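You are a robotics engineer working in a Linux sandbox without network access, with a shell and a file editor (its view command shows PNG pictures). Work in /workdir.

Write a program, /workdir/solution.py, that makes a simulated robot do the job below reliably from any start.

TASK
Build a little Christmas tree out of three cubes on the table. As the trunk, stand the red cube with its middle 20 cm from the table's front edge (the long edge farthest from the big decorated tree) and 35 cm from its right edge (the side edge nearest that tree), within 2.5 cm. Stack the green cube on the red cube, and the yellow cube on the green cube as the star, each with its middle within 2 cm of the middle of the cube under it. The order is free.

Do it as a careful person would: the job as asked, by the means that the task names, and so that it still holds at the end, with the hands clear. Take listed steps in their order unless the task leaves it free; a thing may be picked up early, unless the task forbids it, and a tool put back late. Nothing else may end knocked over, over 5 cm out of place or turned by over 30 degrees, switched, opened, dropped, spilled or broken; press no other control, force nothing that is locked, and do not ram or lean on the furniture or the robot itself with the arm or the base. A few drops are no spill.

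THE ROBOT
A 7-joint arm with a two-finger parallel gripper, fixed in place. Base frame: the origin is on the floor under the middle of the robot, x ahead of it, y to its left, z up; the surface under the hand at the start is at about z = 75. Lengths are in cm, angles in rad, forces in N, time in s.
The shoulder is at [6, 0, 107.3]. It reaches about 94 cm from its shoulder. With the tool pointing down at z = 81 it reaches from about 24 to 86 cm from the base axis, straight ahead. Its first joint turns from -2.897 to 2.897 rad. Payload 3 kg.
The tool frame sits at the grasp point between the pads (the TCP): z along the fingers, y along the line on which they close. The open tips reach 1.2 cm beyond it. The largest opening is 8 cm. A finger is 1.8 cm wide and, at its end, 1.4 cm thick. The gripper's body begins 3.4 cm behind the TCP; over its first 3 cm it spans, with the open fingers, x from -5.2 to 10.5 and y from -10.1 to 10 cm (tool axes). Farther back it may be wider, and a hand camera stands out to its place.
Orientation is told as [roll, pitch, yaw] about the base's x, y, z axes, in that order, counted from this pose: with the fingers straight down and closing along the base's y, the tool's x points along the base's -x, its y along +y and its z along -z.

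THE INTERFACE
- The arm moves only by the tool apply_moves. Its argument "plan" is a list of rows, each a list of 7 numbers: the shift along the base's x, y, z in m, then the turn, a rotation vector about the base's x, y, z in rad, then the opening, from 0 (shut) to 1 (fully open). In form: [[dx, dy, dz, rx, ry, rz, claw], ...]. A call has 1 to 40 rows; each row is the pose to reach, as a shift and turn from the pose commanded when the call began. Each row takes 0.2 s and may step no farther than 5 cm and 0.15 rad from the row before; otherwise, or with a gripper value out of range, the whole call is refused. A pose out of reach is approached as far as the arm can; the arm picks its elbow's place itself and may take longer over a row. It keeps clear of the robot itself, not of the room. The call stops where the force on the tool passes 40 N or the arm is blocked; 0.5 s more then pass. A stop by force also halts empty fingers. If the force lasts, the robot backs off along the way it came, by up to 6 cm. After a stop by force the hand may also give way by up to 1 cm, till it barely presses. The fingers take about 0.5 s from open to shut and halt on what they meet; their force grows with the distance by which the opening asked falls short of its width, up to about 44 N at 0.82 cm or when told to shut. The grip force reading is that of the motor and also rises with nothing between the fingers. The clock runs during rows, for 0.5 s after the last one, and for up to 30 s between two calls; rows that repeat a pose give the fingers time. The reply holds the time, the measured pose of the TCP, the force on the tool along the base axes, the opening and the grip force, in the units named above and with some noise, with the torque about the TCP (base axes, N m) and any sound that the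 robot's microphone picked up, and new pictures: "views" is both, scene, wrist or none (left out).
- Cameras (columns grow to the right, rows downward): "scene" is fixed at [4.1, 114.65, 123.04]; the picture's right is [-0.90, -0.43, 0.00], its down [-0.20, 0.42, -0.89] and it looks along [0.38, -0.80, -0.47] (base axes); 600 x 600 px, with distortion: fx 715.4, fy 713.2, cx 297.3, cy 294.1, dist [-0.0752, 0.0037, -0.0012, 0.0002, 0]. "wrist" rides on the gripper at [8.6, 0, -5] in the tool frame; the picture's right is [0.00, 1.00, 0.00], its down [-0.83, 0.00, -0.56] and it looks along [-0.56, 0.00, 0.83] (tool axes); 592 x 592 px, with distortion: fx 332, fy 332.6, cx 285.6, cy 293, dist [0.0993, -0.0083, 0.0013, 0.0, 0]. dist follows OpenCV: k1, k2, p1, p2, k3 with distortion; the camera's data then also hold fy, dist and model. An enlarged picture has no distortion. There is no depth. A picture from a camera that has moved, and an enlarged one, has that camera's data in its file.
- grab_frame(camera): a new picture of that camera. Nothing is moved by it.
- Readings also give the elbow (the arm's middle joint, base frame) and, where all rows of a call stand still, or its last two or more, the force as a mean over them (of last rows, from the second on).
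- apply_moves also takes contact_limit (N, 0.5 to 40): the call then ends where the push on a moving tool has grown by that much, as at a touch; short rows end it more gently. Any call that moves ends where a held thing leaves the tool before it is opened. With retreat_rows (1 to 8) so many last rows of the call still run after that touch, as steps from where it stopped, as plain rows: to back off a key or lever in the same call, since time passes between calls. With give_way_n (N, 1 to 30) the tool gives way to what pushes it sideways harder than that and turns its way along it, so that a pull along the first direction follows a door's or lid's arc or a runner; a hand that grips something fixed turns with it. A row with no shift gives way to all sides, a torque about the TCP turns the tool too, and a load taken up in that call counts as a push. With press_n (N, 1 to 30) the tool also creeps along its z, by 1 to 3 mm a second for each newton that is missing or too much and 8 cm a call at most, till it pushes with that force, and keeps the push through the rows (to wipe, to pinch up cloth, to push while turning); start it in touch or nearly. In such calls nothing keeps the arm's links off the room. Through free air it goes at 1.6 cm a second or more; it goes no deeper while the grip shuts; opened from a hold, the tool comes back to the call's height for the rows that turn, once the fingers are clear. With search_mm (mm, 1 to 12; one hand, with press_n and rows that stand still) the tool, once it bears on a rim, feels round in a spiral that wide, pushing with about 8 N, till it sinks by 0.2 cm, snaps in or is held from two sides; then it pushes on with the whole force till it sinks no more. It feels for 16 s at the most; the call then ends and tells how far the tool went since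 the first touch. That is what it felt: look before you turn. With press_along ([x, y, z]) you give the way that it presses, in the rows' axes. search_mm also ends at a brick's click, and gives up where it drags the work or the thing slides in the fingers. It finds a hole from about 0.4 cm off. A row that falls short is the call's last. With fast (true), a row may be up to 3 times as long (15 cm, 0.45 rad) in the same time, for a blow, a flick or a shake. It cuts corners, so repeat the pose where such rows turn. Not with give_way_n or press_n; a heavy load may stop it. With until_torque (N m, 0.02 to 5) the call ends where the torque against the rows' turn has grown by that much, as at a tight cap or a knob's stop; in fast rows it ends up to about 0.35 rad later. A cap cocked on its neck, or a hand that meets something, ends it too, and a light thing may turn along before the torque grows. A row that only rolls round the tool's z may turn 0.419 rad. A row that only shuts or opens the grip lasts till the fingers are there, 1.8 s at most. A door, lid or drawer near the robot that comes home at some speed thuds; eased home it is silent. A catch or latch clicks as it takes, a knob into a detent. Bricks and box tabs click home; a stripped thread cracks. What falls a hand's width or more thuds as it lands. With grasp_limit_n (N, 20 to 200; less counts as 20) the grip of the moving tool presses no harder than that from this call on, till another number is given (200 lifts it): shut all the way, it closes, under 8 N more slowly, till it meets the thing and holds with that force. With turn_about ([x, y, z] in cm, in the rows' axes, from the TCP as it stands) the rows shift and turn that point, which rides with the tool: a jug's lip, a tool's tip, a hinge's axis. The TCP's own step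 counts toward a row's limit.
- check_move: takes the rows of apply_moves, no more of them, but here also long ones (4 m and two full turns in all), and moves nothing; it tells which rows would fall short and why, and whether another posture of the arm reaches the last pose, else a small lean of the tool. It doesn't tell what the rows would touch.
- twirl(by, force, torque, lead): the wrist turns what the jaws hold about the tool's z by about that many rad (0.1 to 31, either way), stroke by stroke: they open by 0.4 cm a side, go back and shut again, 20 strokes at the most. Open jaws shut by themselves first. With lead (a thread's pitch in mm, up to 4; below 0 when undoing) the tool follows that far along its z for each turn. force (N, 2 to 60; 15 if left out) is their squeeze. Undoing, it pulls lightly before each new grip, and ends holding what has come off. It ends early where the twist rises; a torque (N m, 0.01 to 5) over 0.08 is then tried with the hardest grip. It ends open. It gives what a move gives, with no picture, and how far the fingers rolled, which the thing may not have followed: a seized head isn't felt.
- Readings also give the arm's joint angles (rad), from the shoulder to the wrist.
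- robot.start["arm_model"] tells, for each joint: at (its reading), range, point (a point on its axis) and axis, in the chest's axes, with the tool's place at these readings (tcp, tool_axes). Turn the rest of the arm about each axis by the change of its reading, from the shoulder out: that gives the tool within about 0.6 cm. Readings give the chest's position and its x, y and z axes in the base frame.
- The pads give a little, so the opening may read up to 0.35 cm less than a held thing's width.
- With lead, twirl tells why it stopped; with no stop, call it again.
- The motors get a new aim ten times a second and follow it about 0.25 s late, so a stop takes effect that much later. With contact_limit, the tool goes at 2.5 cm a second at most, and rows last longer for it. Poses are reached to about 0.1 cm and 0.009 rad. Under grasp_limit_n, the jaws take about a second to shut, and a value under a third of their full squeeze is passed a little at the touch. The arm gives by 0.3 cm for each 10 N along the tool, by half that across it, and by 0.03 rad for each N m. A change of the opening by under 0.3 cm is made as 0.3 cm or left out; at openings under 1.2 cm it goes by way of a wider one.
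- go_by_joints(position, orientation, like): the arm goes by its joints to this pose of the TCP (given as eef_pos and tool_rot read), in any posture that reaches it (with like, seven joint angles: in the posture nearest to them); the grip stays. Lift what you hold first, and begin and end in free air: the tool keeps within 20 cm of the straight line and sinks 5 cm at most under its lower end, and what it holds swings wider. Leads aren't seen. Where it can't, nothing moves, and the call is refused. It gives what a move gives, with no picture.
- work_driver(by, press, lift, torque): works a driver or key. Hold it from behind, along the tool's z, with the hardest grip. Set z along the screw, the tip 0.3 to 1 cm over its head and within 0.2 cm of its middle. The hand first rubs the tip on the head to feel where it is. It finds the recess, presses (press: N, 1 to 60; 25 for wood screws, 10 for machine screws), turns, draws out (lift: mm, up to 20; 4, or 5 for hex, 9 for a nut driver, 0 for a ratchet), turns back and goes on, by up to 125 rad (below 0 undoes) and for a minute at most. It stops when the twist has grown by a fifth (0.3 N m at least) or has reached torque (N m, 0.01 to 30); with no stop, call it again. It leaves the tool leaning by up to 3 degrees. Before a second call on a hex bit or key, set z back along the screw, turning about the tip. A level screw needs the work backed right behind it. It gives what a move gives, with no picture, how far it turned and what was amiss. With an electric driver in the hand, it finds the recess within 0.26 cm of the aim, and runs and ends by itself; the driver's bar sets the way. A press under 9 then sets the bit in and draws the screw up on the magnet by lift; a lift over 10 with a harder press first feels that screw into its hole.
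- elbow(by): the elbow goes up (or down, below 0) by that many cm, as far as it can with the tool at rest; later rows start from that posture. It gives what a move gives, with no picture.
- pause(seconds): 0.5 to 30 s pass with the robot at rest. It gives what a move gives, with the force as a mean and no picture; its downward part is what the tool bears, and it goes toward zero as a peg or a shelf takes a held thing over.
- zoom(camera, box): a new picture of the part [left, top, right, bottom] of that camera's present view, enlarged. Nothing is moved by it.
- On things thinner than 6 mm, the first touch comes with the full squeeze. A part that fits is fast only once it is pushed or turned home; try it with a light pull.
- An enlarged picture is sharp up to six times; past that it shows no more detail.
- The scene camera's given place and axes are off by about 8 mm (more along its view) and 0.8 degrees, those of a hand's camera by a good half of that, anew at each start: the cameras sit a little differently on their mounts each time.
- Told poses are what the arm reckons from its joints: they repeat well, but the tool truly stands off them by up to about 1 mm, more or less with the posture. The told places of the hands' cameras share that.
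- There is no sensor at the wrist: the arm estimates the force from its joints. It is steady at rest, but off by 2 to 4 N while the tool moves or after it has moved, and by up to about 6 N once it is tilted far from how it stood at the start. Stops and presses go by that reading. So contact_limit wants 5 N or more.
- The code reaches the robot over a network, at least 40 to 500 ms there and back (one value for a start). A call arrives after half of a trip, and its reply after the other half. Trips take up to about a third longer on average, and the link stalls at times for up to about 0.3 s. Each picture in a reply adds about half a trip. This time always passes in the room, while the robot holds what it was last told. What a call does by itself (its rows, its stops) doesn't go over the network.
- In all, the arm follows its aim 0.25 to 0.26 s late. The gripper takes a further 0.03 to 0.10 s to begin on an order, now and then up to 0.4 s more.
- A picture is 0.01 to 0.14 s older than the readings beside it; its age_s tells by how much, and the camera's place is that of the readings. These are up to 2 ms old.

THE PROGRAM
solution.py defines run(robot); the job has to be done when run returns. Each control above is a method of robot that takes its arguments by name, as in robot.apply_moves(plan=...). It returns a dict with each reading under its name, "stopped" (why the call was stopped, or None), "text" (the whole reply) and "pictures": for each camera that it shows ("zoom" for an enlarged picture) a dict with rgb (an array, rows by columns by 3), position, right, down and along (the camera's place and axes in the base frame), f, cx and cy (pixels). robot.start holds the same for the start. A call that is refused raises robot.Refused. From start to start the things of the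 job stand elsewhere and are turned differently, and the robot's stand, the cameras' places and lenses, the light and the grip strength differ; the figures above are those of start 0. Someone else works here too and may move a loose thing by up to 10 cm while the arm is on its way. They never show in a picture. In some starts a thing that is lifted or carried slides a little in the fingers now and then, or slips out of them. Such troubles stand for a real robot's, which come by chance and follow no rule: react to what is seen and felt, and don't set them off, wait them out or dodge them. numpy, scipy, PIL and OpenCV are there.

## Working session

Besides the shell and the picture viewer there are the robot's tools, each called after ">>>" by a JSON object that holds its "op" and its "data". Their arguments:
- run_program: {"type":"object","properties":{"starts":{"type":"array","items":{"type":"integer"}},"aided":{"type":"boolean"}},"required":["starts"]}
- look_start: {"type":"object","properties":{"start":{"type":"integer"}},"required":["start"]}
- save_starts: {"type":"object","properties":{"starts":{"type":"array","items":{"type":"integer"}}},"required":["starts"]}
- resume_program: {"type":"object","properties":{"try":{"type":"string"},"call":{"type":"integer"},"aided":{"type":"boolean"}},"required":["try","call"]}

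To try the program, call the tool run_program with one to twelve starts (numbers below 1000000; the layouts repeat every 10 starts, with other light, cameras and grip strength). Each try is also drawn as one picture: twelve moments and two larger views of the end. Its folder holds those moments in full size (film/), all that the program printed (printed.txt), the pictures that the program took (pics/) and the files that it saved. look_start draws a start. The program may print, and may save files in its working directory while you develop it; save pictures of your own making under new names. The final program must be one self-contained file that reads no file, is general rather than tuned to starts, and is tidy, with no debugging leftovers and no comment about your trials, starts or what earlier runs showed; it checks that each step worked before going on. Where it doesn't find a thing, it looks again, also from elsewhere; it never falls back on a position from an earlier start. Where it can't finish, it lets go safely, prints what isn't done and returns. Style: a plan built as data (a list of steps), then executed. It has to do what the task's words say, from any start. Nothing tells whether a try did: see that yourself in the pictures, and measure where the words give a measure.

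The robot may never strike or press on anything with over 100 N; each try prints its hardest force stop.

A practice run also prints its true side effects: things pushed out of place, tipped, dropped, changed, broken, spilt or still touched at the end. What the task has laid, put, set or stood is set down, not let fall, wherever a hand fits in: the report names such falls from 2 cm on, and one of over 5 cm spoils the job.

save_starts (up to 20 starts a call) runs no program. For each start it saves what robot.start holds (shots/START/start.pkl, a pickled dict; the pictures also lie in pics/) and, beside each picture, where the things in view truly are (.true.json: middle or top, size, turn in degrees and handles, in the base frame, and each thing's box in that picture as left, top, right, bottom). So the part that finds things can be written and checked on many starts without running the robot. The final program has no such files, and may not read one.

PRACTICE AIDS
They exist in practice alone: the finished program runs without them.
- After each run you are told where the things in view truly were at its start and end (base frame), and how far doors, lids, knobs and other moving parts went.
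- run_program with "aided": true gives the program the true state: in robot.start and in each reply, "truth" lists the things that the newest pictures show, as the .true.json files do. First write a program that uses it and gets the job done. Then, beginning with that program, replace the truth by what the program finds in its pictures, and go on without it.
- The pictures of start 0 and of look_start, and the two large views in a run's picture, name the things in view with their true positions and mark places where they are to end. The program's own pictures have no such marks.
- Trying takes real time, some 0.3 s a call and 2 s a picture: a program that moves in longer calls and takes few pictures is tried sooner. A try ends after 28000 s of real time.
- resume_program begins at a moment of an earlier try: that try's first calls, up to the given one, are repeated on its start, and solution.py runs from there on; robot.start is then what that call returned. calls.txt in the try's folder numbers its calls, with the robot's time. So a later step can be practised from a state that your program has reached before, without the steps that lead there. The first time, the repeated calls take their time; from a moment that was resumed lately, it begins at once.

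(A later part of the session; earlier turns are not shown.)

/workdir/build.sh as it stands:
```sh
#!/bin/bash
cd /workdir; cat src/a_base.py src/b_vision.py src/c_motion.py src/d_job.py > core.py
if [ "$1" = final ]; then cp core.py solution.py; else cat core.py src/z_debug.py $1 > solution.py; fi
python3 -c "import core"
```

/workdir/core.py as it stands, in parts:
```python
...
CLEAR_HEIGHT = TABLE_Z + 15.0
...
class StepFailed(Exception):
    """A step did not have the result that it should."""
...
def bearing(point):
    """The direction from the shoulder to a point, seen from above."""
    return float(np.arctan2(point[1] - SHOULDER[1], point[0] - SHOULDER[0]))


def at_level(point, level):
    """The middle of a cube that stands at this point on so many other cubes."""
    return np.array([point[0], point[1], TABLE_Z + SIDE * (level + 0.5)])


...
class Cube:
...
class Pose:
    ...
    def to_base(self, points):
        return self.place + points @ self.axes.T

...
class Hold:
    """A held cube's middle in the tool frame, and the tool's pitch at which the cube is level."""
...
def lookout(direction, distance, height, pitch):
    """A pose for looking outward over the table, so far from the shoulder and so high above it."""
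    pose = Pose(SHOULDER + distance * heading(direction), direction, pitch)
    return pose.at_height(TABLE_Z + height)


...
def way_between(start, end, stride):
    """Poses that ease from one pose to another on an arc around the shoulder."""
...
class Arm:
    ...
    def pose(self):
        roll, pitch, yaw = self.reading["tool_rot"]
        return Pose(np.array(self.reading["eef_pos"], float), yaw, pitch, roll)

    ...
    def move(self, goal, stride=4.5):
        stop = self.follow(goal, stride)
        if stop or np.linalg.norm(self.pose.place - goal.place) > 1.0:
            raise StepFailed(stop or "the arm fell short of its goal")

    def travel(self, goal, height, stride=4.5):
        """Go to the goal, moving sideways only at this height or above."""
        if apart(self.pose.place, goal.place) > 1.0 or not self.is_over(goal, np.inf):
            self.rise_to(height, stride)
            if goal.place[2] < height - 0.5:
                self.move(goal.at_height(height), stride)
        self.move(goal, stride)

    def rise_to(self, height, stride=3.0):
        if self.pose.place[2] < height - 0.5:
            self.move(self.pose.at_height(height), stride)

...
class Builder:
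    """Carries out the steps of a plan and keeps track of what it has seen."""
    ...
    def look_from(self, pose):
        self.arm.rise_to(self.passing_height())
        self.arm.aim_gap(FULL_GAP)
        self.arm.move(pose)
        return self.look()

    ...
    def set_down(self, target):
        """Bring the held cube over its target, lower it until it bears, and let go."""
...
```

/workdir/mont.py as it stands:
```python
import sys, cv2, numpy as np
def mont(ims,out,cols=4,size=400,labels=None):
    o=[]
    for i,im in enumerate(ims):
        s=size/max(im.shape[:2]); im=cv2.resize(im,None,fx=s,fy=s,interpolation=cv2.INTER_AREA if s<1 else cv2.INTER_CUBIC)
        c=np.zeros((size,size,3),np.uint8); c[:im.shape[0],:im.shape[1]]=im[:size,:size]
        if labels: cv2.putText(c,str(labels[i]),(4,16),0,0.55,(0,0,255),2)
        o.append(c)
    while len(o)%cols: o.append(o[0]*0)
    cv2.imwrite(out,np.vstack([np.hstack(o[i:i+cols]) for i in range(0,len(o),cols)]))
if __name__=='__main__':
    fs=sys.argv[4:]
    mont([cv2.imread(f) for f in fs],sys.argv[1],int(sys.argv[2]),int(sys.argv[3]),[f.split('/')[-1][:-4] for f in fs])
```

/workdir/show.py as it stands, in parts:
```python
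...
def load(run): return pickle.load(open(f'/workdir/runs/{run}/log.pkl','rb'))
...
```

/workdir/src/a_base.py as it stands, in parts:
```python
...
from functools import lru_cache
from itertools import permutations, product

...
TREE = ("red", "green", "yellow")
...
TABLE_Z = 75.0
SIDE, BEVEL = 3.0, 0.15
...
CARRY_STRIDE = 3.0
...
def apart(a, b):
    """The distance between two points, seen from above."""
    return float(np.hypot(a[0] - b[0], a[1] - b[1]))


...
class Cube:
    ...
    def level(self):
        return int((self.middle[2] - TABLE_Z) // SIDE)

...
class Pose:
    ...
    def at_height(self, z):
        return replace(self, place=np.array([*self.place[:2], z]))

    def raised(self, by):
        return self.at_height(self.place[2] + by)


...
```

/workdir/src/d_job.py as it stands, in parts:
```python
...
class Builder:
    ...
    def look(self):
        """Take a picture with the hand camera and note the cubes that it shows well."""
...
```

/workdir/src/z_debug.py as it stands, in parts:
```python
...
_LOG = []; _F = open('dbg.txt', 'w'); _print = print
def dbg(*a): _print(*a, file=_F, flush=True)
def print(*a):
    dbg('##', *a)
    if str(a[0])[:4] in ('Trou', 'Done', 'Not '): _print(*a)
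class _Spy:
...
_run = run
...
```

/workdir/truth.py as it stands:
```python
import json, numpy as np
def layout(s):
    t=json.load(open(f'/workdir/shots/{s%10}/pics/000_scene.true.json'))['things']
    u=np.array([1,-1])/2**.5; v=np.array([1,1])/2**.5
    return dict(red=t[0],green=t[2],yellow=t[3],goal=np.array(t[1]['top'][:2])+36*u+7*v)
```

```bash
cd /workdir && cat src/c_motion.py
```

```text
# ---------------------------------------------------------------- choosing poses

def skin(boxes):
    """Points all over the faces of some boxes."""
    points = []
    for box in np.array(boxes, float):
        grid = np.array(list(product(*(np.linspace(a, b, 2 + int(abs(b - a) / 0.8))
                                       for a, b in box.T))))
        points.append(grid[(np.isclose(grid, box[0]) | np.isclose(grid, box[1])).any(axis=1)])
    return np.vstack(points)


@lru_cache(maxsize=None)
def hand_skin(gap):
    return skin(finger_boxes(gap) + BODY_BOXES)


def room_for_hand(pose, gap, cubes, clutter=()):
    """How far the hand stays from the cubes and the clutter, up to 2; 0 if it meets the table."""
    points = pose.to_base(hand_skin(gap))
    if points[:, 2].min() < TABLE_Z + 0.25:
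        return 0.0
    rooms = [cube.distance(points) for cube in cubes]
    low = points[points[:, 2] < TABLE_Z + 2]
    if len(clutter) and len(low):
        rooms.append(max(cdist(low, clutter).min(), 0.4))
    return min([2.0, *rooms])


def spare_reach(pose):
    """How much farther the arm could stretch at this pose."""
    twists = np.clip(pose.twist + np.linspace(-1.3, 1.3, 27), *TWIST_RANGE)
    wrists = np.column_stack([WRIST_ACROSS * np.cos(twists), WRIST_ACROSS * np.sin(twists),
                              np.full(len(twists), -WRIST_ALONG)])
    return ARM_LENGTH - np.linalg.norm(pose.to_base(wrists) - SHOULDER, axis=1).min()


def strain(pose, now):
    """A cost for stretching the arm and for turning the wrist; infinite out of reach."""
    spare = spare_reach(pose)
    if spare < 0.1 or not TWIST_RANGE[0] < pose.twist < TWIST_RANGE[1]:
        return np.inf
    return 0.4 * max(1.5 - spare, 0) ** 2 + 0.12 * abs(pose.twist - now.twist)


def crowding(room):
    """A cost for passing close to things; infinite where the hand might touch them."""
    return np.inf if room < 0.25 else 0.8 / room


def cheapest_first(options):
    return [choice for cost, choice in sorted(options, key=lambda o: o[0]) if cost < np.inf]


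def grasps(cube, others, clutter, now):
    """Ways to grasp a cube as (pose, opening): upright and square unless reach or room forbid."""
    options = []
    for face, skew, pitch in product(range(4), np.linspace(-0.5, 0.5, 11), PITCHES):
        tips_below_tcp = 1.2 * np.cos(pitch) + 0.9 * abs(np.sin(pitch))
        back = (TIP_HEIGHT + tips_below_tcp - SIDE / 2) / np.cos(pitch)
        pose = Pose(cube.middle, cube.yaw + face * QUARTER + skew, pitch)
        pose = replace(pose, place=pose.to_base(-back * UP))
        cost = strain(pose, now) + abs(pitch) + 3 * abs(skew) + 6 * skew ** 2
        if cost == np.inf:
            continue
        for gap in (7.0, 6.0, 5.2, 4.5, 4.0):
            play = (gap - SIDE * (np.cos(skew) + abs(np.sin(skew)))) / 2
            if play > 0.4:
                room = room_for_hand(pose, gap, others, clutter)
                options.append((cost + crowding(room) + 0.5 * crowding(play), (pose, gap)))
    return cheapest_first(options)


def settings(target, hold, others, now):
    """Poses that stand the held cube at the target: level and square unless room forbids."""
    beside = [cube for cube in others if cube.level >= target.level]
    level_pitch = wrap(hold.pitch - np.mean(PITCHES), QUARTER) + np.mean(PITCHES)
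    options = []
    for yaw, lean in product(np.arange(16) * QUARTER / 4, (0.0, -0.1, 0.1, -0.2, 0.2)):
        pose = Pose(target.middle, target.yaw + yaw, level_pitch + lean)
        pose = replace(pose, place=pose.to_base(-hold.offset))
        corners = Cube(target.middle, pose.yaw).corners()
        room = min([room_for_hand(pose, RELEASE_GAP, beside),
                    *(cube.distance(corners) for cube in beside)])
        cost = strain(pose, now) + crowding(room) + 1.5 * abs(wrap(yaw, QUARTER)) + 15 * abs(lean)
        options.append((cost, (pose, RELEASE_GAP)))
    return cheapest_first(options)


def lookout(direction, distance, height, pitch):
    """A pose for looking outward over the table, so far from the shoulder and so high above it."""
    pose = Pose(SHOULDER + distance * heading(direction), direction, pitch)
    return pose.at_height(TABLE_Z + height)


# ---------------------------------------------------------------- moving the arm

def way_between(start, end, stride):
    """Poses that ease from one pose to another on an arc around the shoulder."""
    a, b = (np.array([apart(p.place, SHOULDER), bearing(p.place), p.place[2],
                      bearing(p.place) + p.twist, p.pitch, p.roll]) for p in (start, end))
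    change = b - a
    length = np.linalg.norm(change[:3] * [1, max(a[0], b[0]), 1])
    angle = np.hypot(change[3], change[4]) + abs(change[5])
    count = 1 + int(1.4 * max(length / stride, angle / 0.135))
    time = np.arange(1, count + 1) / count
    way = a + np.outer(time - 0.4 * np.sin(2 * np.pi * time) / (2 * np.pi), change)
    return [Pose(SHOULDER + radius * heading(direction), *angles).at_height(z)
            for radius, direction, z, *angles in way]


class Arm:
    """Moves the hand between poses and keeps its latest readings."""

    def __init__(self, robot):
        self.robot = robot
        self.reading = robot.start
        self.opening = min(self.gap / FULL_GAP, 1.0)

    @property
    def pose(self):
        roll, pitch, yaw = self.reading["tool_rot"]
        return Pose(np.array(self.reading["eef_pos"], float), yaw, pitch, roll)

    @property
    def gap(self):
        return self.reading["finger_gap"]

    def rows(self, poses):
        now = self.pose
        return [[*((pose.place - now.place) / 100).tolist(),
                 *Rotation.from_matrix(pose.axes @ now.axes.T).as_rotvec().tolist(), self.opening]
                for pose in poses]

    def is_over(self, pose, within):
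        now = self.pose
        angle = Rotation.from_matrix(pose.axes @ now.axes.T).magnitude()
        return apart(pose.place, now.place) < within and angle < 0.15

    def can_come_down_to(self, pose):
        way = way_between(self.pose, pose.raised(4), 4.5)[::-3][::-1] + [pose]
        return "fall short" not in self.robot.check_move(plan=self.rows(way))["text"]

    def follow(self, goal, stride, **options):
        """Go toward the goal. Returns why the arm stopped on the way, or None."""
        way = way_between(self.pose, goal, stride)
        for part in np.array_split(np.arange(len(way)), 1 + len(way) // 25):
            rows = self.rows([way[i] for i in part])
            self.reading = self.robot.apply_moves(plan=rows + rows[-1:], **options)
            if self.reading["stopped"]:
                break
        return self.reading["stopped"]

    def move(self, goal, stride=4.5):
        stop = self.follow(goal, stride)
        if stop or np.linalg.norm(self.pose.place - goal.place) > 1.0:
            raise StepFailed(stop or "the arm fell short of its goal")

    def travel(self, goal, height, stride=4.5):
        """Go to the goal, moving sideways only at this height or above."""
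        if apart(self.pose.place, goal.place) > 1.0 or not self.is_over(goal, np.inf):
            self.rise_to(height, stride)
            if goal.place[2] < height - 0.5:
                self.move(goal.at_height(height), stride)
        self.move(goal, stride)

    def rise_to(self, height, stride=3.0):
        if self.pose.place[2] < height - 0.5:
            self.move(self.pose.at_height(height), stride)

    def feel_toward(self, goal, stride):
        """Go slowly toward the goal and stop at a touch. Tells whether the arm stopped."""
        return bool(self.follow(goal, stride, contact_limit=TOUCH_FORCE))

    def aim_gap(self, gap):
        """Have the fingers go to this opening during the next move."""
        self.opening = gap / FULL_GAP

    def set_gap(self, gap):
        self.aim_gap(gap)
        self.reading = self.robot.apply_moves(plan=[[0.0] * 6 + [self.opening]] * 4)
```

```bash
cd /workdir && cat src/d_job.py src/z_debug.py
```

```text
# ---------------------------------------------------------------- the steps

class Builder:
    """Carries out the steps of a plan and keeps track of what it has seen."""

    def __init__(self, robot):
        self.robot = robot
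        self.arm = Arm(robot)
        self.mount_error = None
        self.spot = None
        self.spot_measured = False
        self.cubes = {}
        self.in_view = {}
        self.held = None
        self.hold = None

    def execute(self, plan):
        for step, *arguments in plan:
            print(step.__name__.replace("_", " "), *arguments)
            step(self, *arguments)

    def built(self):
        """How many cubes of the tree stand as they should, counted from the trunk up."""
        for count, colour in enumerate(TREE):
            cube = self.cubes.get(colour)
            if cube is None or self.spot is None or cube.level != count:
                return count
            tolerance = STACK_TOLERANCE if count else TRUNK_TOLERANCE
            if apart(cube.middle, self.place_in_tree(count).middle) > tolerance:
                return count
        return len(TREE)

    def place_in_tree(self, level):
        below = self.cubes[TREE[level - 1]] if level else self.spot
        return Cube(at_level(below.middle, level), below.yaw)

    def others(self, colour):
        return [cube for c, cube in self.cubes.items() if c != colour]

    def passing_height(self):
        """The height at which the hand, and a cube in it, pass over all the other cubes."""
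        levels = 1 + max((cube.level for cube in self.cubes.values()), default=len(TREE) - 1)
        return TABLE_Z + levels * SIDE + (3.2 + self.hold.offset[2] if self.held else 6.0)

    def picture(self, camera):
        return self.robot.grab_frame(camera=camera)["pictures"][camera]

    def look(self):
        """Take a picture with the hand camera and note the cubes that it shows well."""
        picture = self.picture("wrist")
        if self.mount_error is None:
            self.mount_error = find_mount_error(picture, self.arm.pose, self.arm.gap)
        view = View(picture) if self.mount_error is None else View(picture, self.mount_error)
        view.hide_hand(self.arm.pose, self.arm.gap)
        sight = 12 + 2 * (view.place[2] - TABLE_Z - SIDE)
        self.in_view = {colour: cube
                        for colour, cube in find_cubes(view, self.cubes, self.held).items()
                        if apart(cube.middle, view.place) < sight}
        self.cubes.update(self.in_view)
        if self.held:
            self.check_grip()
            self.hold = find_hold(view, self.held, self.arm.pose, self.hold) or self.hold
        return view

    def look_from(self, pose):
        self.arm.rise_to(self.passing_height())
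        self.arm.aim_gap(FULL_GAP)
        self.arm.move(pose)
        return self.look()

    def look_at_tree(self, side=0.0):
        """Look at the trunk's place from low enough to see the sides of stacked cubes."""
        yaw = bearing(self.spot.middle) + side
        self.look_from(Pose(self.spot.middle - 13 * heading(yaw), yaw).at_height(TABLE_Z + 16))

    def grips_cube(self):
        return SIDE - 0.7 < self.arm.gap < 1.45 * SIDE

    def check_grip(self):
        if not self.grips_cube():
            raise StepFailed(f"the {self.held} cube has left the fingers")

    def choose(self, options, purpose):
        for pose, gap in options[:40]:
            if self.arm.can_come_down_to(pose):
                return pose, gap
        raise StepFailed(f"the hand has no room or reach to {purpose}")

    def survey(self):
        """Find the cubes and the table's corner afresh, from as many places as it takes."""
        self.cubes = {}
        rough = find_cubes(View(self.picture("scene")), {})
        places = [cube.middle for cube in rough.values()] or [self.arm.pose.place]
        ahead = bearing(self.spot.middle if self.spot else np.median(places, axis=0))
        if self.spot:
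            self.look_at_tree()
        for side, *stance in LOOKOUTS:
            if self.spot and all(colour in self.cubes for colour in TREE):
                return
            earlier = dict(self.cubes)
            view = self.look_from(lookout(ahead + side, *stance))
            self.cubes.update(earlier)
            self.spot = self.spot or find_trunk_spot(view)
        self.cubes = {**rough, **self.cubes}
        missing = [f"the {colour} cube" for colour in TREE if colour not in self.cubes]
        if missing or not self.spot:
            raise StepFailed("cannot find " + (" or ".join(missing) or "the table's corner"))

    def measure_spot(self):
        """Measure the trunk's place again from close above the table's corner."""
        for inside, height in ((20, 24), (26, 30), (22, 34)):
            if self.spot_measured:
                return
            yaw = self.spot.yaw
            place = (self.spot.middle + (15 - FROM_FRONT) * heading(yaw)
                     + (inside - FROM_RIGHT) * heading(yaw + QUARTER))
            spot = find_trunk_spot(self.look_from(
                lookout(bearing(place), np.clip(apart(place, SHOULDER), 35, 70), height, 0.45)))
            if spot:
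                self.spot_measured = apart(spot.middle, self.spot.middle) < 2.0
                self.spot = spot
        if not self.spot_measured:
            self.spot = None
            raise StepFailed("the views of the table's edges do not agree")

    def pick(self, colour):
        """Grasp a cube where it is last seen to be, and lift it."""
        clutter, fresh = (), False
        for _ in range(7):
            cube = self.cubes[colour]
            grasp, gap = self.choose(grasps(cube, self.others(colour), clutter, self.arm.pose),
                                     f"grasp the {colour} cube")
            self.arm.aim_gap(gap)
            if fresh and self.arm.is_over(grasp, 1.5) and self.close_on(colour, grasp, gap):
                self.arm.rise_to(self.passing_height(), CARRY_STRIDE)
                self.look()
                return
            self.arm.travel(grasp.raised(7), self.passing_height())
            clutter, fresh = find_clutter(self.look(), cube.middle), colour in self.in_view
            if not fresh:
                self.look_from(grasp.raised(17))
                if colour not in self.in_view:
                    raise StepFailed(f"the {colour} cube is not where it was")
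        raise StepFailed(f"the {colour} cube could not be grasped")

    def close_on(self, colour, grasp, gap):
        """Come down around the cube and shut the fingers if it is still there."""
        cube = self.cubes[colour]
        self.arm.move(grasp.raised(5))
        self.arm.feel_toward(grasp, 0.6)
        if self.arm.pose.place[2] > grasp.place[2] + 0.5:
            return False
        view = self.look()
        there = colour in self.in_view or shows_paint(view, colour, cube)
        if not there or apart(self.cubes[colour].middle, cube.middle) > 0.8:
            return False
        self.arm.set_gap(0.0)
        if not self.grips_cube():
            self.arm.set_gap(gap)
            return False
        pose = self.arm.pose
        offset = (self.cubes.pop(colour).middle - pose.place) @ pose.axes
        self.held, self.hold = colour, Hold(offset * [1, 0, 1], pose.pitch)
        return True

    def place(self, colour):
        """Stand the held cube at its place in the tree."""
        level = TREE.index(colour)

        def target(close):
            if self.built() < level or close and level and TREE[level - 1] not in self.in_view:
                raise StepFailed(f"what the {colour} cube should stand on is not in place")
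            return self.place_in_tree(level)

        self.set_down(target)

    def set_aside(self):
        """Stand the held cube on a free part of the table near the tree."""
        ring = [self.spot.middle + 12 * heading(angle) for angle in np.arange(16) * QUARTER / 4]

        def cost(place):
            room = min([9.0, *(apart(place, cube.middle) for cube in self.cubes.values())])
            return apart(place, self.arm.pose.place) - 10 * room

        self.set_down(lambda close: Cube(min(ring, key=cost), self.spot.yaw))

    def set_down(self, target):
        """Bring the held cube over its target, lower it until it bears, and let go."""
        for attempt in range(7):
            goal = target(close=attempt > 0)
            pose, gap = self.choose(settings(goal, self.hold, self.others(None), self.arm.pose),
                                    f"set the {self.held} cube down")
            if attempt and self.arm.is_over(pose, 1.0) and self.lower_onto(goal, pose):
                self.release(gap)
                return
            self.arm.travel(pose.raised(1.7), self.passing_height(), CARRY_STRIDE)
            self.look()
        raise StepFailed(f"the {self.held} cube could not be set down")

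    def lower_onto(self, goal, pose):
        """Lower the held cube until it touches. Tells whether it then stands at the goal."""
        if not self.arm.is_over(pose, 0.15):
            self.arm.move(pose.raised(1.2), CARRY_STRIDE)
        self.arm.feel_toward(pose.raised(-0.8), 0.2)
        self.look()
        middle = self.arm.pose.to_base(self.hold.offset)
        lean = wrap(self.arm.pose.pitch - self.hold.pitch, QUARTER)
        return (apart(middle, goal.middle) < 0.6 and abs(middle[2] - goal.middle[2]) < 0.6
                and abs(lean) < 0.25)

    def release(self, gap):
        pose = self.arm.pose
        self.arm.set_gap(gap)
        self.cubes[self.held] = Cube(pose.to_base(self.hold.offset), pose.yaw)
        self.held = None
        self.arm.rise_to(self.passing_height(), 2.0)

    def inspect(self, colour):
        """See that the tree stands as it should up to this cube."""
        count = TREE.index(colour) + 1
        for side in (0.0, 0.7, -0.7):
            self.look_at_tree(side)
            if all(c in self.in_view for c in TREE[:count]) and self.built() >= count:
                return
        raise StepFailed(f"the tree does not stand right up to the {colour} cube")

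    def free_hand(self):
        """Put away what the hand still holds and rise clear of the cubes."""
        if self.held and self.grips_cube():
            self.set_aside()
        self.held = None
        self.arm.rise_to(CLEAR_HEIGHT)

    def let_go(self):
        """Lower what the hand still holds until it bears, open, and rise clear."""
        if self.held and self.grips_cube():
            self.arm.feel_toward(self.arm.pose.at_height(TABLE_Z + 1.3), 0.3)
            self.release(RELEASE_GAP)
        self.arm.rise_to(CLEAR_HEIGHT)


# ---------------------------------------------------------------- the plan

TAKE_STOCK = [(Builder.free_hand,), (Builder.survey,), (Builder.measure_spot,)]
GIVE_UP = [(Builder.let_go,)]


def building_plan(cubes, spot, built):
    """The steps that finish the tree, when so many of its cubes already stand right."""
    to_do = TREE[built:]
    in_the_way = [colour for colour in to_do
                  if cubes[colour].level or not built and apart(cubes[colour].middle, spot.middle) < 6]
    in_the_way.sort(key=lambda colour: (-cubes[colour].level, colour == to_do[0]))
    if in_the_way and in_the_way[-1] == to_do[0]:
        in_the_way.pop()
    plan = []
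    for colour in in_the_way:
        plan += [(Builder.pick, colour), (Builder.set_aside,)]
    for colour in to_do:
        plan += [(Builder.pick, colour), (Builder.place, colour), (Builder.inspect, colour)]
    return plan or [(Builder.inspect, TREE[-1])]


def run(robot):
    builder = Builder(robot)

    def succeeds(plan):
        try:
            builder.execute(plan)
        except (StepFailed, robot.Refused) as trouble:
            print("Trouble:", trouble)
            return False
        return True

    for _ in range(ROUNDS):
        if succeeds(TAKE_STOCK) and succeeds(
                building_plan(builder.cubes, builder.spot, builder.built())):
            print("Done: the red, green and yellow cubes stand stacked at the trunk's place.")
            return
    succeeds(GIVE_UP)
    unplaced = TREE[min(builder.built(), len(TREE) - 1):]
    print("Not done. Not seen to stand in the tree:", ", ".join(unplaced))


import pickle as _pk, time as _tm
np.set_printoptions(precision=2, suppress=True, linewidth=200)
_LOG = []; _F = open('dbg.txt', 'w'); _print = print
def dbg(*a): _print(*a, file=_F, flush=True)
def print(*a):
    dbg('##', *a)
    if str(a[0])[:4] in ('Trou', 'Done', 'Not '): _print(*a)
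class _Spy:
    def __init__(s, r): s._r = r; s.start = r.start; s.Refused = r.Refused; s.last = None
    def __getattr__(s, n):
        def call(**k):
            r = getattr(s._r, n)(**k); s.last = r
            if n == 'apply_moves':
                extra = [l for l in r['text'].split('\n') if l.split(':')[0] not in ('clock', 'eef_pos', 'tool_rot', 'ft_force', 'ft_torque', 'finger_gap', 'gripper_force', 'joint angles', 'elbow', 'chest position', 'chest axes', "joints allow a turn about the tool's z of") and 'mean' not in l]
                dbg('   mv', len(k['plan']), 'T' if 'contact_limit' in k else '', 't', r['clock'], r['eef_pos'], r['tool_rot'], 'F', r['ft_force'], 'gap', r['finger_gap'], r['gripper_force'], *extra)
            if n == 'check_move' and 'every row' not in r['text']: dbg('   chk', r['text'][:200])
            return r
        return call
_look = Builder.look
def _dlook(self):
    rec = dict(pose=vars(self.arm.pose), gap=self.arm.gap, held=self.held, known={c: vars(x) for c, x in self.cubes.items()}, hold=self.hold and vars(self.hold))
    try:
        return _look(self)
    finally:
        r = self.robot.last; pic = dict(r['pictures']['wrist']); pic['rgb'] = cv2.imencode('.png', pic['rgb'])[1]
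        rec.update(pic=pic, truth=r.get('truth'), mount=self.mount_error); _LOG.append(rec)
        T = r.get('truth') or []
        if isinstance(T, dict): T = T.get('things', [])
        T = [t for t in T if t['name'] == 'cube']
        def err(m, yaw=None):
            if not T: return ''
            t = min(T, key=lambda t: np.linalg.norm(t['centre'] - m))
            return f" err{m - t['centre']}" + (f" {np.degrees(wrap(yaw - np.radians(t['yaw']), QUARTER)):.0f}d" if yaw is not None else f" tilt{t.get('tilt')}")
        o = '; '.join(f"{c} {x.middle} {np.degrees(x.yaw):.0f}" + err(x.middle, x.yaw) for c, x in self.in_view.items())
        if self.held: o += f" HOLD {self.hold.offset} {self.hold.pitch:.2f}" + err(self.arm.pose.to_base(self.hold.offset))
        dbg(' look', len(_LOG) - 1, o)
Builder.look = _dlook
_choose = Builder.choose
def _dchoose(self, options, purpose):
    p, g = _choose(self, options, purpose)
    c = [x for k, x in self.cubes.items() if k in purpose]
    dbg(' chose', purpose, p.place, f"twist {p.twist:.2f} pitch {p.pitch:.2f} gap {g} spare {spare_reach(p):.1f} room {room_for_hand(p, g, [x for k, x in self.cubes.items() if k not in purpose]):.2f}", f"skew {wrap(p.yaw - c[0].yaw, QUARTER):.2f}" if c else '')
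    return p, g
Builder.choose = _dchoose
_fts = find_trunk_spot
def find_trunk_spot(v):
    s = _fts(v); dbg(' spot', s and (s.middle, round(np.degrees(s.yaw), 1))); return s
_run = run
def run(robot):
    try: _run(_Spy(robot))
    finally:
        dbg('mount', _LOG and _LOG[-1]['mount'], 'cpu', _tm.process_time()); _pk.dump(_LOG, open('log.pkl', 'wb'))
```

```bash
cd /workdir && ls && cat res.py dist.py show.py && ls runs* -d; ls runs 2>/dev/null | tail -15
```

```text
blue.pkl
build.sh
core.py
dist.py
ev.py
mont.py
pics
res.py
runs
shots
show.py
solution.py
src
start0
stats.py
t1.py
t2.py
t3.py
t4.py
t5.py
t6.py
truth.py
import sys,glob,os,pickle,numpy as np
from truth import layout
np.set_printoptions(precision=1,suppress=True,linewidth=200)
for run in sorted(sum([glob.glob('/workdir/runs/'+a) for a in sys.argv[1:]],[])):
    s=int(run.split('start')[1]); L=pickle.load(open(run+'/log.pkl','rb')); g=layout(s)['goal']
    T=sorted([t['centre'] for t in L[-1]['truth'] if t['name']=='cube' and np.linalg.norm(t['centre'][:2]-g)<5],key=lambda c:c[2])
    P=np.array([g]+[t[:2] for t in T]); print(os.path.basename(run),len(L),[t[2] for t in T],*np.diff(P,axis=0))
import sys,glob,re,numpy as np
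from truth import layout
for run in sorted(sum([glob.glob('/workdir/runs/'+a) for a in sys.argv[1:]],[])):
    L=layout(int(run.split('start')[1])); out=[]; holds=[]
    for l in open(run+'/dbg.txt'):
        m=re.match(r' chose grasp the (\w+) cube \[([^]]*)\]',l)
        if m:
            d=np.linalg.norm(np.array(m[2].split(),float)[:2]-L[m[1]]['centre'][:2])
            if d>2.2: out.append(f'{m[1]} at {d:.1f} from start')
        m=re.search(r'look (\d+).*HOLD \[([^]]*)\] (\S+)',l)
        if m:
            h=np.array(m[2].split(),float)
            if abs(h[0])>.35 or not .1<h[2]<.85: out.append(f'hold{m[1]} {h[0]},{h[2]},{m[3]}')
        if 'chk' in l or ('stopped' in l and 'as was asked' not in l) or 'sound' in l: out.append(l[-120:].strip())
    if out: print(run[14:],*out,sep='; ')
import sys,pickle,glob
from core import *
from mont import mont
def load(run): return pickle.load(open(f'/workdir/runs/{run}/log.pkl','rb'))
def view_of(r):
    pic=dict(r['pic']); pic['rgb']=cv2.imdecode(pic['rgb'],1)
    v=View(pic,r['mount'] if r['mount'] is not None else (0,0,0)); pose=Pose(**r['pose']); v.hide_hand(pose,r['gap']); return v,pose
def draw(r):
    v,pose=view_of(r); im=np.ascontiguousarray((v.rgb[:,:,::-1]*255).astype(np.uint8))
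    cv2.drawContours(im,cv2.findContours(v.hidden.astype(np.uint8),1,1)[0],-1,(255,255,0),1)
    for c in PAINTS: cv2.drawContours(im,cv2.findContours(v.paints[c][1].astype(np.uint8),1,1)[0],-1,(0,0,0),1)
    cs=[x.corners() for x in find_cubes(v,{c:Cube(**x) for c,x in r['known'].items()},r['held']).values()]
    if r['held']:
        h=find_hold(v,r['held'],pose,Hold(**r['hold']))
        if h: cs.append(pose.to_base(h.offset+CUBE_CORNERS@turn('y',h.pitch)))
    for x in cs: cv2.polylines(im,[cv2.convexHull(np.round(v.project(x)).astype(np.int32))],True,(255,0,255),1)
    return im
if __name__=='__main__':
    ims=[];lab=[]
    crop=sys.argv[1]=='c'
    for a in sys.argv[2:]:
        run,ks=a.split(':'); L=load(run)
        for k in ks.split(','):
            im=draw(L[int(k)]); ims.append(im[272:592,126:446] if crop else im); lab.append(run[4:]+':'+k)
    mont(ims,'pics/a.png',min(4,len(ims)),400,lab)
runs
009_start17
009_start18
009_start19
009_start21
009_start25
010_start100
010_start1009
010_start201
010_start302
010_start403
010_start504
010_start605
010_start706
010_start807
010_start908
```

View /workdir/start0/pics/000_scene.png

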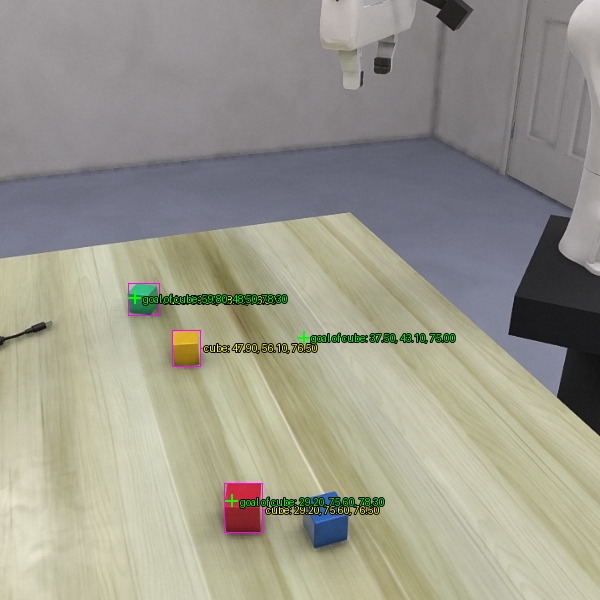

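```bash
cd /workdir && python3 - <<'E'
import re
p='src/d_job.py'; s=open(p).read()
s=s.replace('''    def passing_height(self):
        """The height at which the hand, and a cube in it, pass over all the other cubes."""
        levels = 1 + max((cube.level for cube in self.cubes.values()), default=len(TREE) - 1)
        return TABLE_Z + levels * SIDE + (3.2 + self.hold.offset[2] if self.held else 6.0)
''','''    def height_over(self, level):
        """The height at which the hand, and a cube in it, pass over cubes at this level."""
        return TABLE_Z + (level + 1) * SIDE + (3.2 + self.hold.offset[2] if self.held else 6.0)

    def passing_height(self):
        levels = [cube.level for cube in self.cubes.values()]
        return self.height_over(max(levels, default=len(TREE) - 1))

    def carry_to(self, goal):
        """Carry the held cube low over the table, and higher only near stacked cubes."""
        stacked = [cube.middle for cube in self.cubes.values() if cube.level]
        low = self.height_over(0)
        free = list(takewhile(lambda pose: all(apart(pose.place, top) > 12 for top in stacked),
                              way_between(self.arm.pose, goal, 1.0)))
        if stacked and free:
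            self.arm.travel(free[-1].at_height(low), low, CARRY_STRIDE)
        self.arm.travel(goal, self.passing_height(), CARRY_STRIDE)
''')
s=s.replace('''                self.arm.rise_to(self.passing_height(), CARRY_STRIDE)
                self.look()''','''                self.arm.rise_to(self.height_over(0), CARRY_STRIDE)
                self.look()''')
s=s.replace('''            self.arm.travel(pose.raised(1.7), self.passing_height(), CARRY_STRIDE)
''','''            self.carry_to(pose.raised(1.7))
''')
open(p,'w').write(s)
p='src/a_base.py'; s=open(p).read()
s=s.replace('from itertools import permutations, product','from itertools import permutations, product, takewhile')
open(p,'w').write(s)
E
cat truth.py; cat runs/010_start100/dbg.txt | cut -c1-200; ls runs/010_start100; python3 - <<'E'
from truth import layout
import numpy as np
for s in range(10):
    L=layout(s); print(s, L['goal'], {c:(L[c]['centre'][:2].tolist(), round(float(np.linalg.norm(L[c]['centre'][:2]-L['goal'])),1)) for c in L if c!='goal'})
E
```

```text
import json, numpy as np
def layout(s):
    t=json.load(open(f'/workdir/shots/{s%10}/pics/000_scene.true.json'))['things']
    u=np.array([1,-1])/2**.5; v=np.array([1,1])/2**.5
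    return dict(red=t[0],green=t[2],yellow=t[3],goal=np.array(t[1]['top'][:2])+36*u+7*v)
## free hand
## survey
   mv 13  t 4.6 [31.85, 42.81, 109.99] [-0.001, 0.3, 1.023] F [1.7, -2.1, 1.2] gap 8.01 0.0
 look 0 red [28.97 75.96 76.5 ] 24; green [59.28 48.46 76.5 ] 14; yellow [47.61 56.2  76.5 ] 31
 spot None
   mv 9  t 8.8 [46.23, 26.12, 110.06] [0.003, 0.403, 0.579] F [1.1, -1.5, -0.8] gap 8.01 0.0
 look 1 green [59.76 48.74 76.5 ] 13
 spot (array([37.58, 43.32, 76.5 ]), np.float64(44.8))
## measure spot
   mv 5  t 11.6 [44.66, 29.19, 98.92] [-0.002, 0.45, 0.649] F [-0.2, -0.7, 2.0] gap 8.01 0.1
 look 2 green [59.69 48.49 76.5 ] 12
 spot (array([37.55, 43.23, 76.5 ]), np.float64(44.8))
## pick red
 chose grasp the red cube [28.98 75.92 76.93] twist 0.71 pitch -0.10 gap 7.0 spare 2.0 room 2.00 skew 0.00
   mv 20  t 17.9 [28.9, 75.91, 83.96] [0.0, -0.1, 1.988] F [0.5, 0.5, 1.8] gap 6.99 0.0
 look 3 red [29.15 75.55 76.5 ] 26; blue [22.23 73.82 76.5 ] 45
 chose grasp the red cube [29.11 75.53 76.93] twist -0.83 pitch -0.10 gap 7.0 spare 2.2 room 2.00 skew 0.00
   mv 17  t 24.2 [29.12, 75.54, 83.95] [-0.002, -0.103, 0.447] F [0.6, 0.4, 2.4] gap 6.99 0.0
 look 4 red [29.17 75.68 76.5 ] 25; blue [22.34 73.93 76.5 ] 45
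 chose grasp the red cube [29.13 75.66 76.93] twist -0.83 pitch -0.10 gap 7.0 spare 2.1 room 2.00 skew 0.00
   mv 2  t 27.6 [29.15, 75.63, 81.81] [-0.002, -0.103, 0.449] F [2.3, 0.0, 1.6] gap 6.99 0.0
   mv 13 T t 31.2 [29.12, 75.66, 77.02] [0.002, -0.1, 0.433] F [1.1, -0.6, 1.8] gap 6.99 0.2
 look 5 red [29.05 75.54 76.5 ] 25; blue [22.37 73.85 76.5 ] 45
   mv 4  t 34.2 [29.12, 75.66, 77.04] [0.002, -0.1, 0.433] F [1.1, -0.5, 2.0] gap 2.94 41.5
   mv 4  t 35.9 [29.11, 75.69, 81.69] [0.004, -0.1, 0.433] F [0.2, -1.6, -0.7] gap 2.94 40.7
 look 6 blue [22.36 73.91 76.5 ] 45 HOLD [0.04 0.   0.55] -0.10
## place red
 chose set the red cube down [37.54 43.21 77.05] twist -0.16 pitch -0.10 gap 5.0 spare 27.8 room 2.00 
   mv 19  t 42.5 [37.59, 43.19, 81.75] [0.0, -0.094, 0.784] F [0.7, 0.9, 0.3] gap 2.94 41.0
   mv 3  t 44.0 [37.47, 43.22, 78.77] [-0.002, -0.103, 0.783] F [2.8, 1.1, -0.1] gap 2.94 40.9
 look 7  HOLD [0.07 0.   0.55] -0.10
 chose set the red cube down [37.56 43.24 77.06] twist -0.16 pitch -0.10 gap 5.0 spare 27.8 room 2.00 
   mv 19 T t 49.1 [37.59, 43.25, 77.05] [-0.002, -0.101, 0.784] F [0.3, 0.9, 1.5] gap 2.94 41.0 stopped in row 13: the force on the tool changed by as much as was asked; the commanded pose now lies on
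 look 8  HOLD [0.12 0.   0.55] -0.10
   mv 4  t 52.1 [37.6, 43.25, 77.05] [-0.002, -0.103, 0.783] F [0.3, 0.7, 1.5] gap 5.04 0.0
   mv 6  t 54.2 [37.58, 43.22, 83.97] [-0.002, -0.103, 0.783] F [-0.3, -0.4, -1.1] gap 5.04 0.0
## inspect red
   mv 6  t 56.3 [29.88, 32.75, 90.95] [0.003, 0.001, 0.939] F [1.8, -1.2, 0.2] gap 8.01 0.1
 look 9 red [37.49 43.38 76.5 ] -44; green [59.18 48.17 76.5 ] 15; yellow [47.69 56.06 76.5 ] 34
## pick green
 chose grasp the green cube [59.18 48.17 76.85] twist -0.48 pitch 0.00 gap 7.0 spare 8.1 room 2.00 skew 0.00
   mv 12  t 62.4 [59.21, 48.15, 83.96] [0.004, 0.002, 0.26] F [1.8, -0.9, 0.2] gap 6.99 0.1
 look 10 green [59.75 48.56 76.5 ] 12; yellow [47.95 56.28 76.5 ] 33
 chose grasp the green cube [59.75 48.56 76.85] twist -0.53 pitch 0.00 gap 7.0 spare 7.4 room 2.00 skew 0.00
   mv 2  t 65.9 [59.69, 48.56, 81.84] [-0.004, -0.004, 0.213] F [3.0, -1.9, 1.2] gap 6.99 0.0
   mv 13 T t 69.4 [59.76, 48.58, 76.79] [0.004, 0.0, 0.204] F [1.5, -0.2, 0.9] gap 6.99 0.1
 look 11 green [59.65 48.51 76.5 ] 13
   mv 4  t 72.3 [59.76, 48.58, 76.79] [0.004, 0.0, 0.204] F [1.4, -0.3, 0.7] gap 2.94 40.9
   mv 4  t 74.0 [59.77, 48.57, 81.54] [0.0, 0.005, 0.204] F [1.8, -0.1, -0.5] gap 2.94 40.7
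 look 12  HOLD [-0.    0.    0.32] 0.00
## place green
 chose set the green cube down [37.48 43.37 79.82] twist -0.13 pitch 0.00 gap 5.0 spare 26.5 room 1.18 
   mv 13  t 78.9 [37.45, 43.34, 81.49] [0.0, 0.005, 0.808] F [0.9, -0.6, 0.6] gap 2.94 40.6
 look 13 red [37.55 43.26 76.5 ] 44; yellow [47.82 56.09 76.5 ] 34 HOLD [-0.03  0.    0.3 ] 0.00
 chose set the green cube down [37.53 43.24 79.8 ] twist -0.16 pitch 0.00 gap 5.0 spare 26.6 room 1.17 
   mv 19 T t 84.4 [37.54, 43.3, 79.78] [0.0, -0.003, 0.789] F [1.6, -1.3, 3.1] gap 2.94 41.3 stopped in row 15: the force on the tool changed by as much as was asked; the commanded pose now lies on th
 look 14 red [37.53 43.25 76.5 ] 44 HOLD [0.02 0.   0.31] 0.00
   mv 4  t 87.7 [37.54, 43.31, 79.79] [0.0, -0.003, 0.78] F [2.1, -0.8, 1.0] gap 5.04 0.0
   mv 7  t 90.0 [37.6, 43.32, 87.01] [0.0, -0.003, 0.78] F [-0.3, 0.4, 0.3] gap 5.04 0.1
## inspect green
   mv 6  t 92.2 [29.88, 32.71, 90.93] [0.0, -0.005, 0.944] F [1.1, -0.1, -0.9] gap 8.01 0.0
 look 15 red [37.33 43.32 76.5 ] -40; yellow [47.62 56.01 76.5 ] 34; green [37.43 43.36 79.5 ] -44
## pick yellow
 chose grasp the yellow cube [47.62 56.01 76.85] twist -0.34 pitch 0.00 gap 7.0 spare 10.0 room 2.00 skew 0.00
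   mv 11  t 97.9 [47.61, 56.01, 87.05] [-0.002, 0.002, 0.599] F [1.1, 0.0, 0.6] gap 6.99 0.1
   mv 2  t 99.1 [47.6, 55.98, 83.8] [-0.002, 0.002, 0.591] F [1.9, -0.7, 1.2] gap 6.99 0.1
 look 16 yellow [47.83 56.2  76.5 ] 32
 chose grasp the yellow cube [47.83 56.2  76.85] twist -0.37 pitch 0.00 gap 7.0 spare 9.8 room 2.00 skew 0.00
   mv 2  t 102.8 [47.85, 56.24, 81.89] [0.008, 0.001, 0.566] F [1.2, -0.6, 0.9] gap 6.99 0.1
   mv 13 T t 106.3 [47.81, 56.18, 76.83] [0.0, 0.0, 0.567] F [2.5, 0.7, 2.2] gap 6.99 0.0
 look 17 yellow [47.8  56.06 76.5 ] 31
   mv 4  t 109.2 [47.82, 56.17, 76.83] [0.0, 0.0, 0.566] F [2.4, 0.4, 2.7] gap 2.94 40.7
   mv 5  t 111.1 [47.84, 56.13, 84.55] [0.0, 0.0, 0.566] F [-0.7, 0.1, 0.7] gap 2.94 40.9
 look 18  HOLD [-0.04  0.    0.3 ] 0.00
## place yellow
 chose set the yellow cube down [37.4  43.33 82.8 ] twist -0.14 pitch 0.00 gap 5.0 spare 26.9 room 1.17 
   mv 9  t 115.1 [37.38, 43.37, 84.47] [-0.005, -0.003, 0.799] F [1.7, 0.7, 1.1] gap 2.94 41.1
 look 19 red [37.54 43.35 76.5 ] -45; green [37.5  43.31 79.5 ] 45 HOLD [-0.08  0.    0.37] 0.00
 chose set the yellow cube down [37.44 43.26 82.87] twist -0.16 pitch 0.00 gap 5.0 spare 27.0 room 1.21 
   mv 18 T t 120.5 [37.43, 43.35, 82.85] [-0.005, -0.002, 0.79] F [0.3, -0.8, 2.9] gap 2.94 41.2 stopped in row 14: the force on the tool changed by as much as was asked; the commanded pose now lies o
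 look 20 red [37.56 43.33 76.5 ] 45; green [37.53 43.33 79.5 ] -45 HOLD [-0.03  0.    0.38] 0.00
   mv 4  t 123.8 [37.44, 43.34, 82.85] [0.004, -0.002, 0.791] F [1.1, -0.4, 0.8] gap 5.04 0.0
   mv 7  t 126.1 [37.37, 43.28, 89.95] [0.004, -0.002, 0.791] F [-0.5, -0.6, 1.6] gap 5.04 0.0
## inspect yellow
   mv 6  t 128.2 [29.92, 32.7, 90.99] [-0.004, 0.004, 0.935] F [2.6, -1.0, 1.1] gap 8.01 0.0
 look 21 red [37.39 43.33 76.5 ] -41; green [37.39 43.28 79.5 ] -43; yellow [37.39 43.45 82.5 ] -43
## Done: the red, green and yellow cubes stand stacked at the trunk's place.
mount [-0.07  0.04  0.18] cpu 22.044478191
calls.txt
dbg.txt
film
film.png
log.pkl
pics
printed.txt
solution.pyTraceback (most recent call last):
  File "<stdin>", line 4, in <module>
AttributeError: 'list' object has no attribute 'tolist'
```

```bash
cd /workdir && python3 - <<'E'
from truth import layout
import numpy as np, pickle
for s in range(10):
    L=layout(s); print(s, L['goal'].round(1), {c:(L[c]['centre'][:2], round(float(np.linalg.norm(L[c]['centre'][:2]-L['goal'])),1)) for c in L if c!='goal'})
print(pickle.load(open('blue.pkl','rb')))
for s in [0,10,20,1,11,2,12]:
    st=pickle.load(open(f'shots/{s}/start.pkl','rb')); print(s, st['eef_pos'], st['pictures']['scene']['position'])
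E
cat runs/010_start100/printed.txt
```

```text
0 [37.5 43.1] {'red': ([29.2, 75.6], 33.6), 'green': ([59.8, 48.5], 22.9), 'yellow': ([47.9, 56.1], 16.6)}
1 [33.9 46.7] {'red': ([32.1, 82.6], 36.0), 'green': ([62.7, 56.8], 30.5), 'yellow': ([46.9, 70.2], 26.9)}
2 [41.  46.7] {'red': ([41.9, 69.1], 22.4), 'green': ([61.4, 55.9], 22.4), 'yellow': ([53.5, 58.9], 17.5)}
3 [37.4 43.1] {'red': ([33.4, 69.5], 26.7), 'green': ([59.0, 50.2], 22.7), 'yellow': ([47.7, 58.9], 18.9)}
4 [44.5 43.1] {'red': ([38.1, 67.4], 25.1), 'green': ([65.8, 45.7], 21.5), 'yellow': ([58.0, 50.1], 15.2)}
5 [41.  46.7] {'red': ([37.4, 78.6], 32.1), 'green': ([61.4, 61.1], 25.0), 'yellow': ([48.8, 68.2], 22.9)}
6 [41.  46.7] {'red': ([36.2, 69.4], 23.2), 'green': ([58.6, 53.4], 18.8), 'yellow': ([43.1, 62.7], 16.1)}
7 [48.1 25.5] {'red': ([46.5, 59.6], 34.1), 'green': ([75.9, 36.5], 29.9), 'yellow': ([59.2, 48.0], 25.1)}
8 [41.  46.7] {'red': ([43.3, 73.3], 26.7), 'green': ([65.1, 56.6], 26.1), 'yellow': ([59.8, 58.4], 22.1)}
9 [41.  46.7] {'red': ([37.5, 69.1], 22.7), 'green': ([62.0, 49.0], 21.1), 'yellow': ([55.9, 51.1], 15.5)}
{0: array([22.13087173, 73.81411234, 76.5       ]), 1: array([26.03261375, 79.8903274 , 76.5       ]), 2: array([22.4098409 , 80.67363781, 76.5       ]), 3: array([20.45494441, 75.57532521, 76.5       ]), 4: array([29.08811842, 68.77492722, 76.5       ]), 5: array([31.12561848, 77.85209493, 76.5       ]), 6: array([24.71700262, 71.57708413, 76.5       ]), 7: array([38.99082229, 57.51301221, 76.5       ]), 8: array([30.70009185, 77.17171822, 76.5       ]), 9: array([24.55709961, 72.20836062, 76.5       ])}
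0 [34.02, 36.51, 106.2] [  4.1  114.65 123.04]
10 [50.59, 23.95, 96.03] [-73.96  60.66 125.38]
20 [4.71, 49.34, 103.54] [ 98.92  11.84 109.6 ]
1 [42.65, 23.14, 95.97] [106.85  25.69 111.26]
11 [46.32, 21.16, 102.57] [ -5.68 111.7  123.42]
2 [-1.24, 44.7, 103.88] [ 53.26 -60.37 115.03]
12 [30.76, 43.29, 105.67] [111.49  52.02 105.52]
Done: the red, green and yellow cubes stand stacked at the trunk's place.
```

```bash
cd /workdir && cat > src/y_faults.py <<'E'


# ---- practice-only fault injection
_REDS = np.array([[29.2,75.6],[32.1,82.6],[41.9,69.1],[33.4,69.5],[38.1,67.4],[37.4,78.6],[36.2,69.4],[46.5,59.6],[43.3,73.3],[37.5,69.1]])
_YELS = np.array([[47.9,56.1],[46.9,70.2],[53.5,58.9],[47.7,58.9],[58,50.1],[48.8,68.2],[43.1,62.7],[59.2,48],[59.8,58.4],[55.9,51.1]])
_S = dict(faults=None, b=None)
def _take(*key):
    for f in _S['faults'] or []:
        if f[:len(key)] == key:
            _S['faults'].remove(f); dbg('!! FAULT', f); _print('FAULT', f); return f
_survey = Builder.survey
def survey(self):
    _S['b'] = self; _survey(self)
    if _S['faults'] is None:
        k = int(np.argmin(np.linalg.norm(_REDS - self.cubes['red'].middle[:2], axis=1) + np.linalg.norm(_YELS - self.cubes['yellow'].middle[:2], axis=1)))
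        _S['faults'] = list(FAULTS.get(k, []))
Builder.survey = survey
def _shove(self, colour, where, yaw):
    """Really move a cube, then forget that."""
    saved, faults = dict(self.cubes), _S['faults']; _S['faults'] = []; pose = self.arm.pose
    if colour not in self.cubes:
        self.look_from(lookout(bearing(self.cubes['red'].middle) + 0.1, 60, 24, 0.1))
    _pick(self, colour)
    base = self.spot if where[0] == 'spot' else self.cubes.get(where[0]) or saved[where[0]]
    goal = Cube(at_level(base.middle[:2] + where[1:3], where[3] if len(where) > 3 else 0), base.yaw + yaw)
    self.set_down(lambda close: goal)
    self.arm.rise_to(CLEAR_HEIGHT); self.arm.move(pose); self.cubes = saved; _S['faults'] = faults; dbg('!! shoved')
_ms = Builder.measure_spot
def measure_spot(self):
    _ms(self)
    again = False
    while f := _take('setup'):
        _shove(self, *f[1:]); again = True; _survey(self)
    if again: raise StepFailed('(set-up done)')
Builder.measure_spot = measure_spot
_pick = Builder.pick
def pick(self, colour):
    while f := _take('shove', colour): _shove(self, *f[2:])
    if f := _take('belief', colour):
        c = self.cubes[colour]; self.cubes[colour] = Cube(c.middle + [f[2], f[3], 0], c.yaw + 0.4)
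    if f := _take('spot', colour):
        d = np.array([f[2], f[3], 0]); self.spot = Cube(self.spot.middle + d, self.spot.yaw)
        for c in TREE[:TREE.index(colour)]: self.cubes[c] = Cube(self.cubes[c].middle + d, self.cubes[c].yaw)
    _pick(self, colour)
Builder.pick = pick
_close = Builder.close_on
def close_on(self, colour, grasp, gap):
    if f := _take('late', colour):
        d = grasp.axes @ [f[2], f[3], 0]; d[2] = 0; c = self.cubes[colour]
        self.cubes[colour] = Cube(c.middle + d, c.yaw); return _close(self, colour, replace(grasp, place=grasp.place + d), gap)
    if f := _take('slide', colour):
        g = replace(grasp, place=grasp.to_base(-np.array([f[2], 0, f[3]])), pitch=grasp.pitch + f[4])
        cube = self.cubes[colour]; ok = _close(self, colour, g, gap)
        if ok:
            self.arm.move(g.raised(2)); self.arm.move(grasp.raised(3))
            self.hold = Hold(((cube.middle - grasp.place) @ grasp.axes) * [1, 0, 1], grasp.pitch)
        return ok
    return _close(self, colour, grasp, gap)
Builder.close_on = close_on
class _Faulty(_Spy):
    def __getattr__(s, n):
        inner = _Spy.__getattr__(s, n)
        def call(**k):
            b = _S['b']
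            if n == 'apply_moves' and b and b.held:
                plan = [list(r) for r in k['plan']]; e = np.array(plan[-1][:3]) * 100
                phase = 'carry' if np.hypot(*e[:2]) > 3 else 'lift' if e[2] > 1 else 'lower' if 'contact_limit' in k else None
                if f := _take('drop', b.held, phase):
                    i = min(int(f[3] * len(plan)), len(plan) - 1)
                    plan = plan[:i] + [plan[i][:6] + [0.48]] * 3 + plan[i:]
                    k['plan'] = plan
            return inner(**k)
        return call
_Spy0 = _Spy
def run(robot):
    try: _run(_Faulty(robot))
    finally:
        dbg('mount', _LOG and _LOG[-1]['mount'], 'cpu', _tm.process_time()); _pk.dump(_LOG, open('log.pkl', 'wb'))
E
cat > f1.py <<'E'
FAULTS = {
 0: [('drop','red','carry',0.5)],
 1: [('drop','red','lift',0.9)],
 2: [('drop','green','carry',0.8), ('drop','yellow','lower',0.0)],
 3: [('belief','red',7,-6),('belief','green',-9,-3),('belief','yellow',3,9)],
 4: [('late','red',0,3.5),('late','green',3,0),('late','yellow',1.5,1.2)],
 5: [('slide','red',0.5,0.3,0.15),('slide','green',-0.9,0.5,0.0),('slide','yellow',0.6,0.4,0.35)],
 6: [('spot','red',6,-5),('spot','green',-6,5)],
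 7: [('spot','red',-3,3),('spot','yellow',3,-3)],
 8: [('shove','red','green',('spot',1.0,0.5),0.3)],
 9: [('drop','yellow','carry',0.5),('drop','yellow','carry',0.72)],
}
E
sed -i 's|cat core.py src/z_debug.py $1 >|cat core.py src/z_debug.py $@ >|' build.sh && ./build.sh src/y_faults.py f1.py && python3 -c "import solution"
```

```text
(no output)
```

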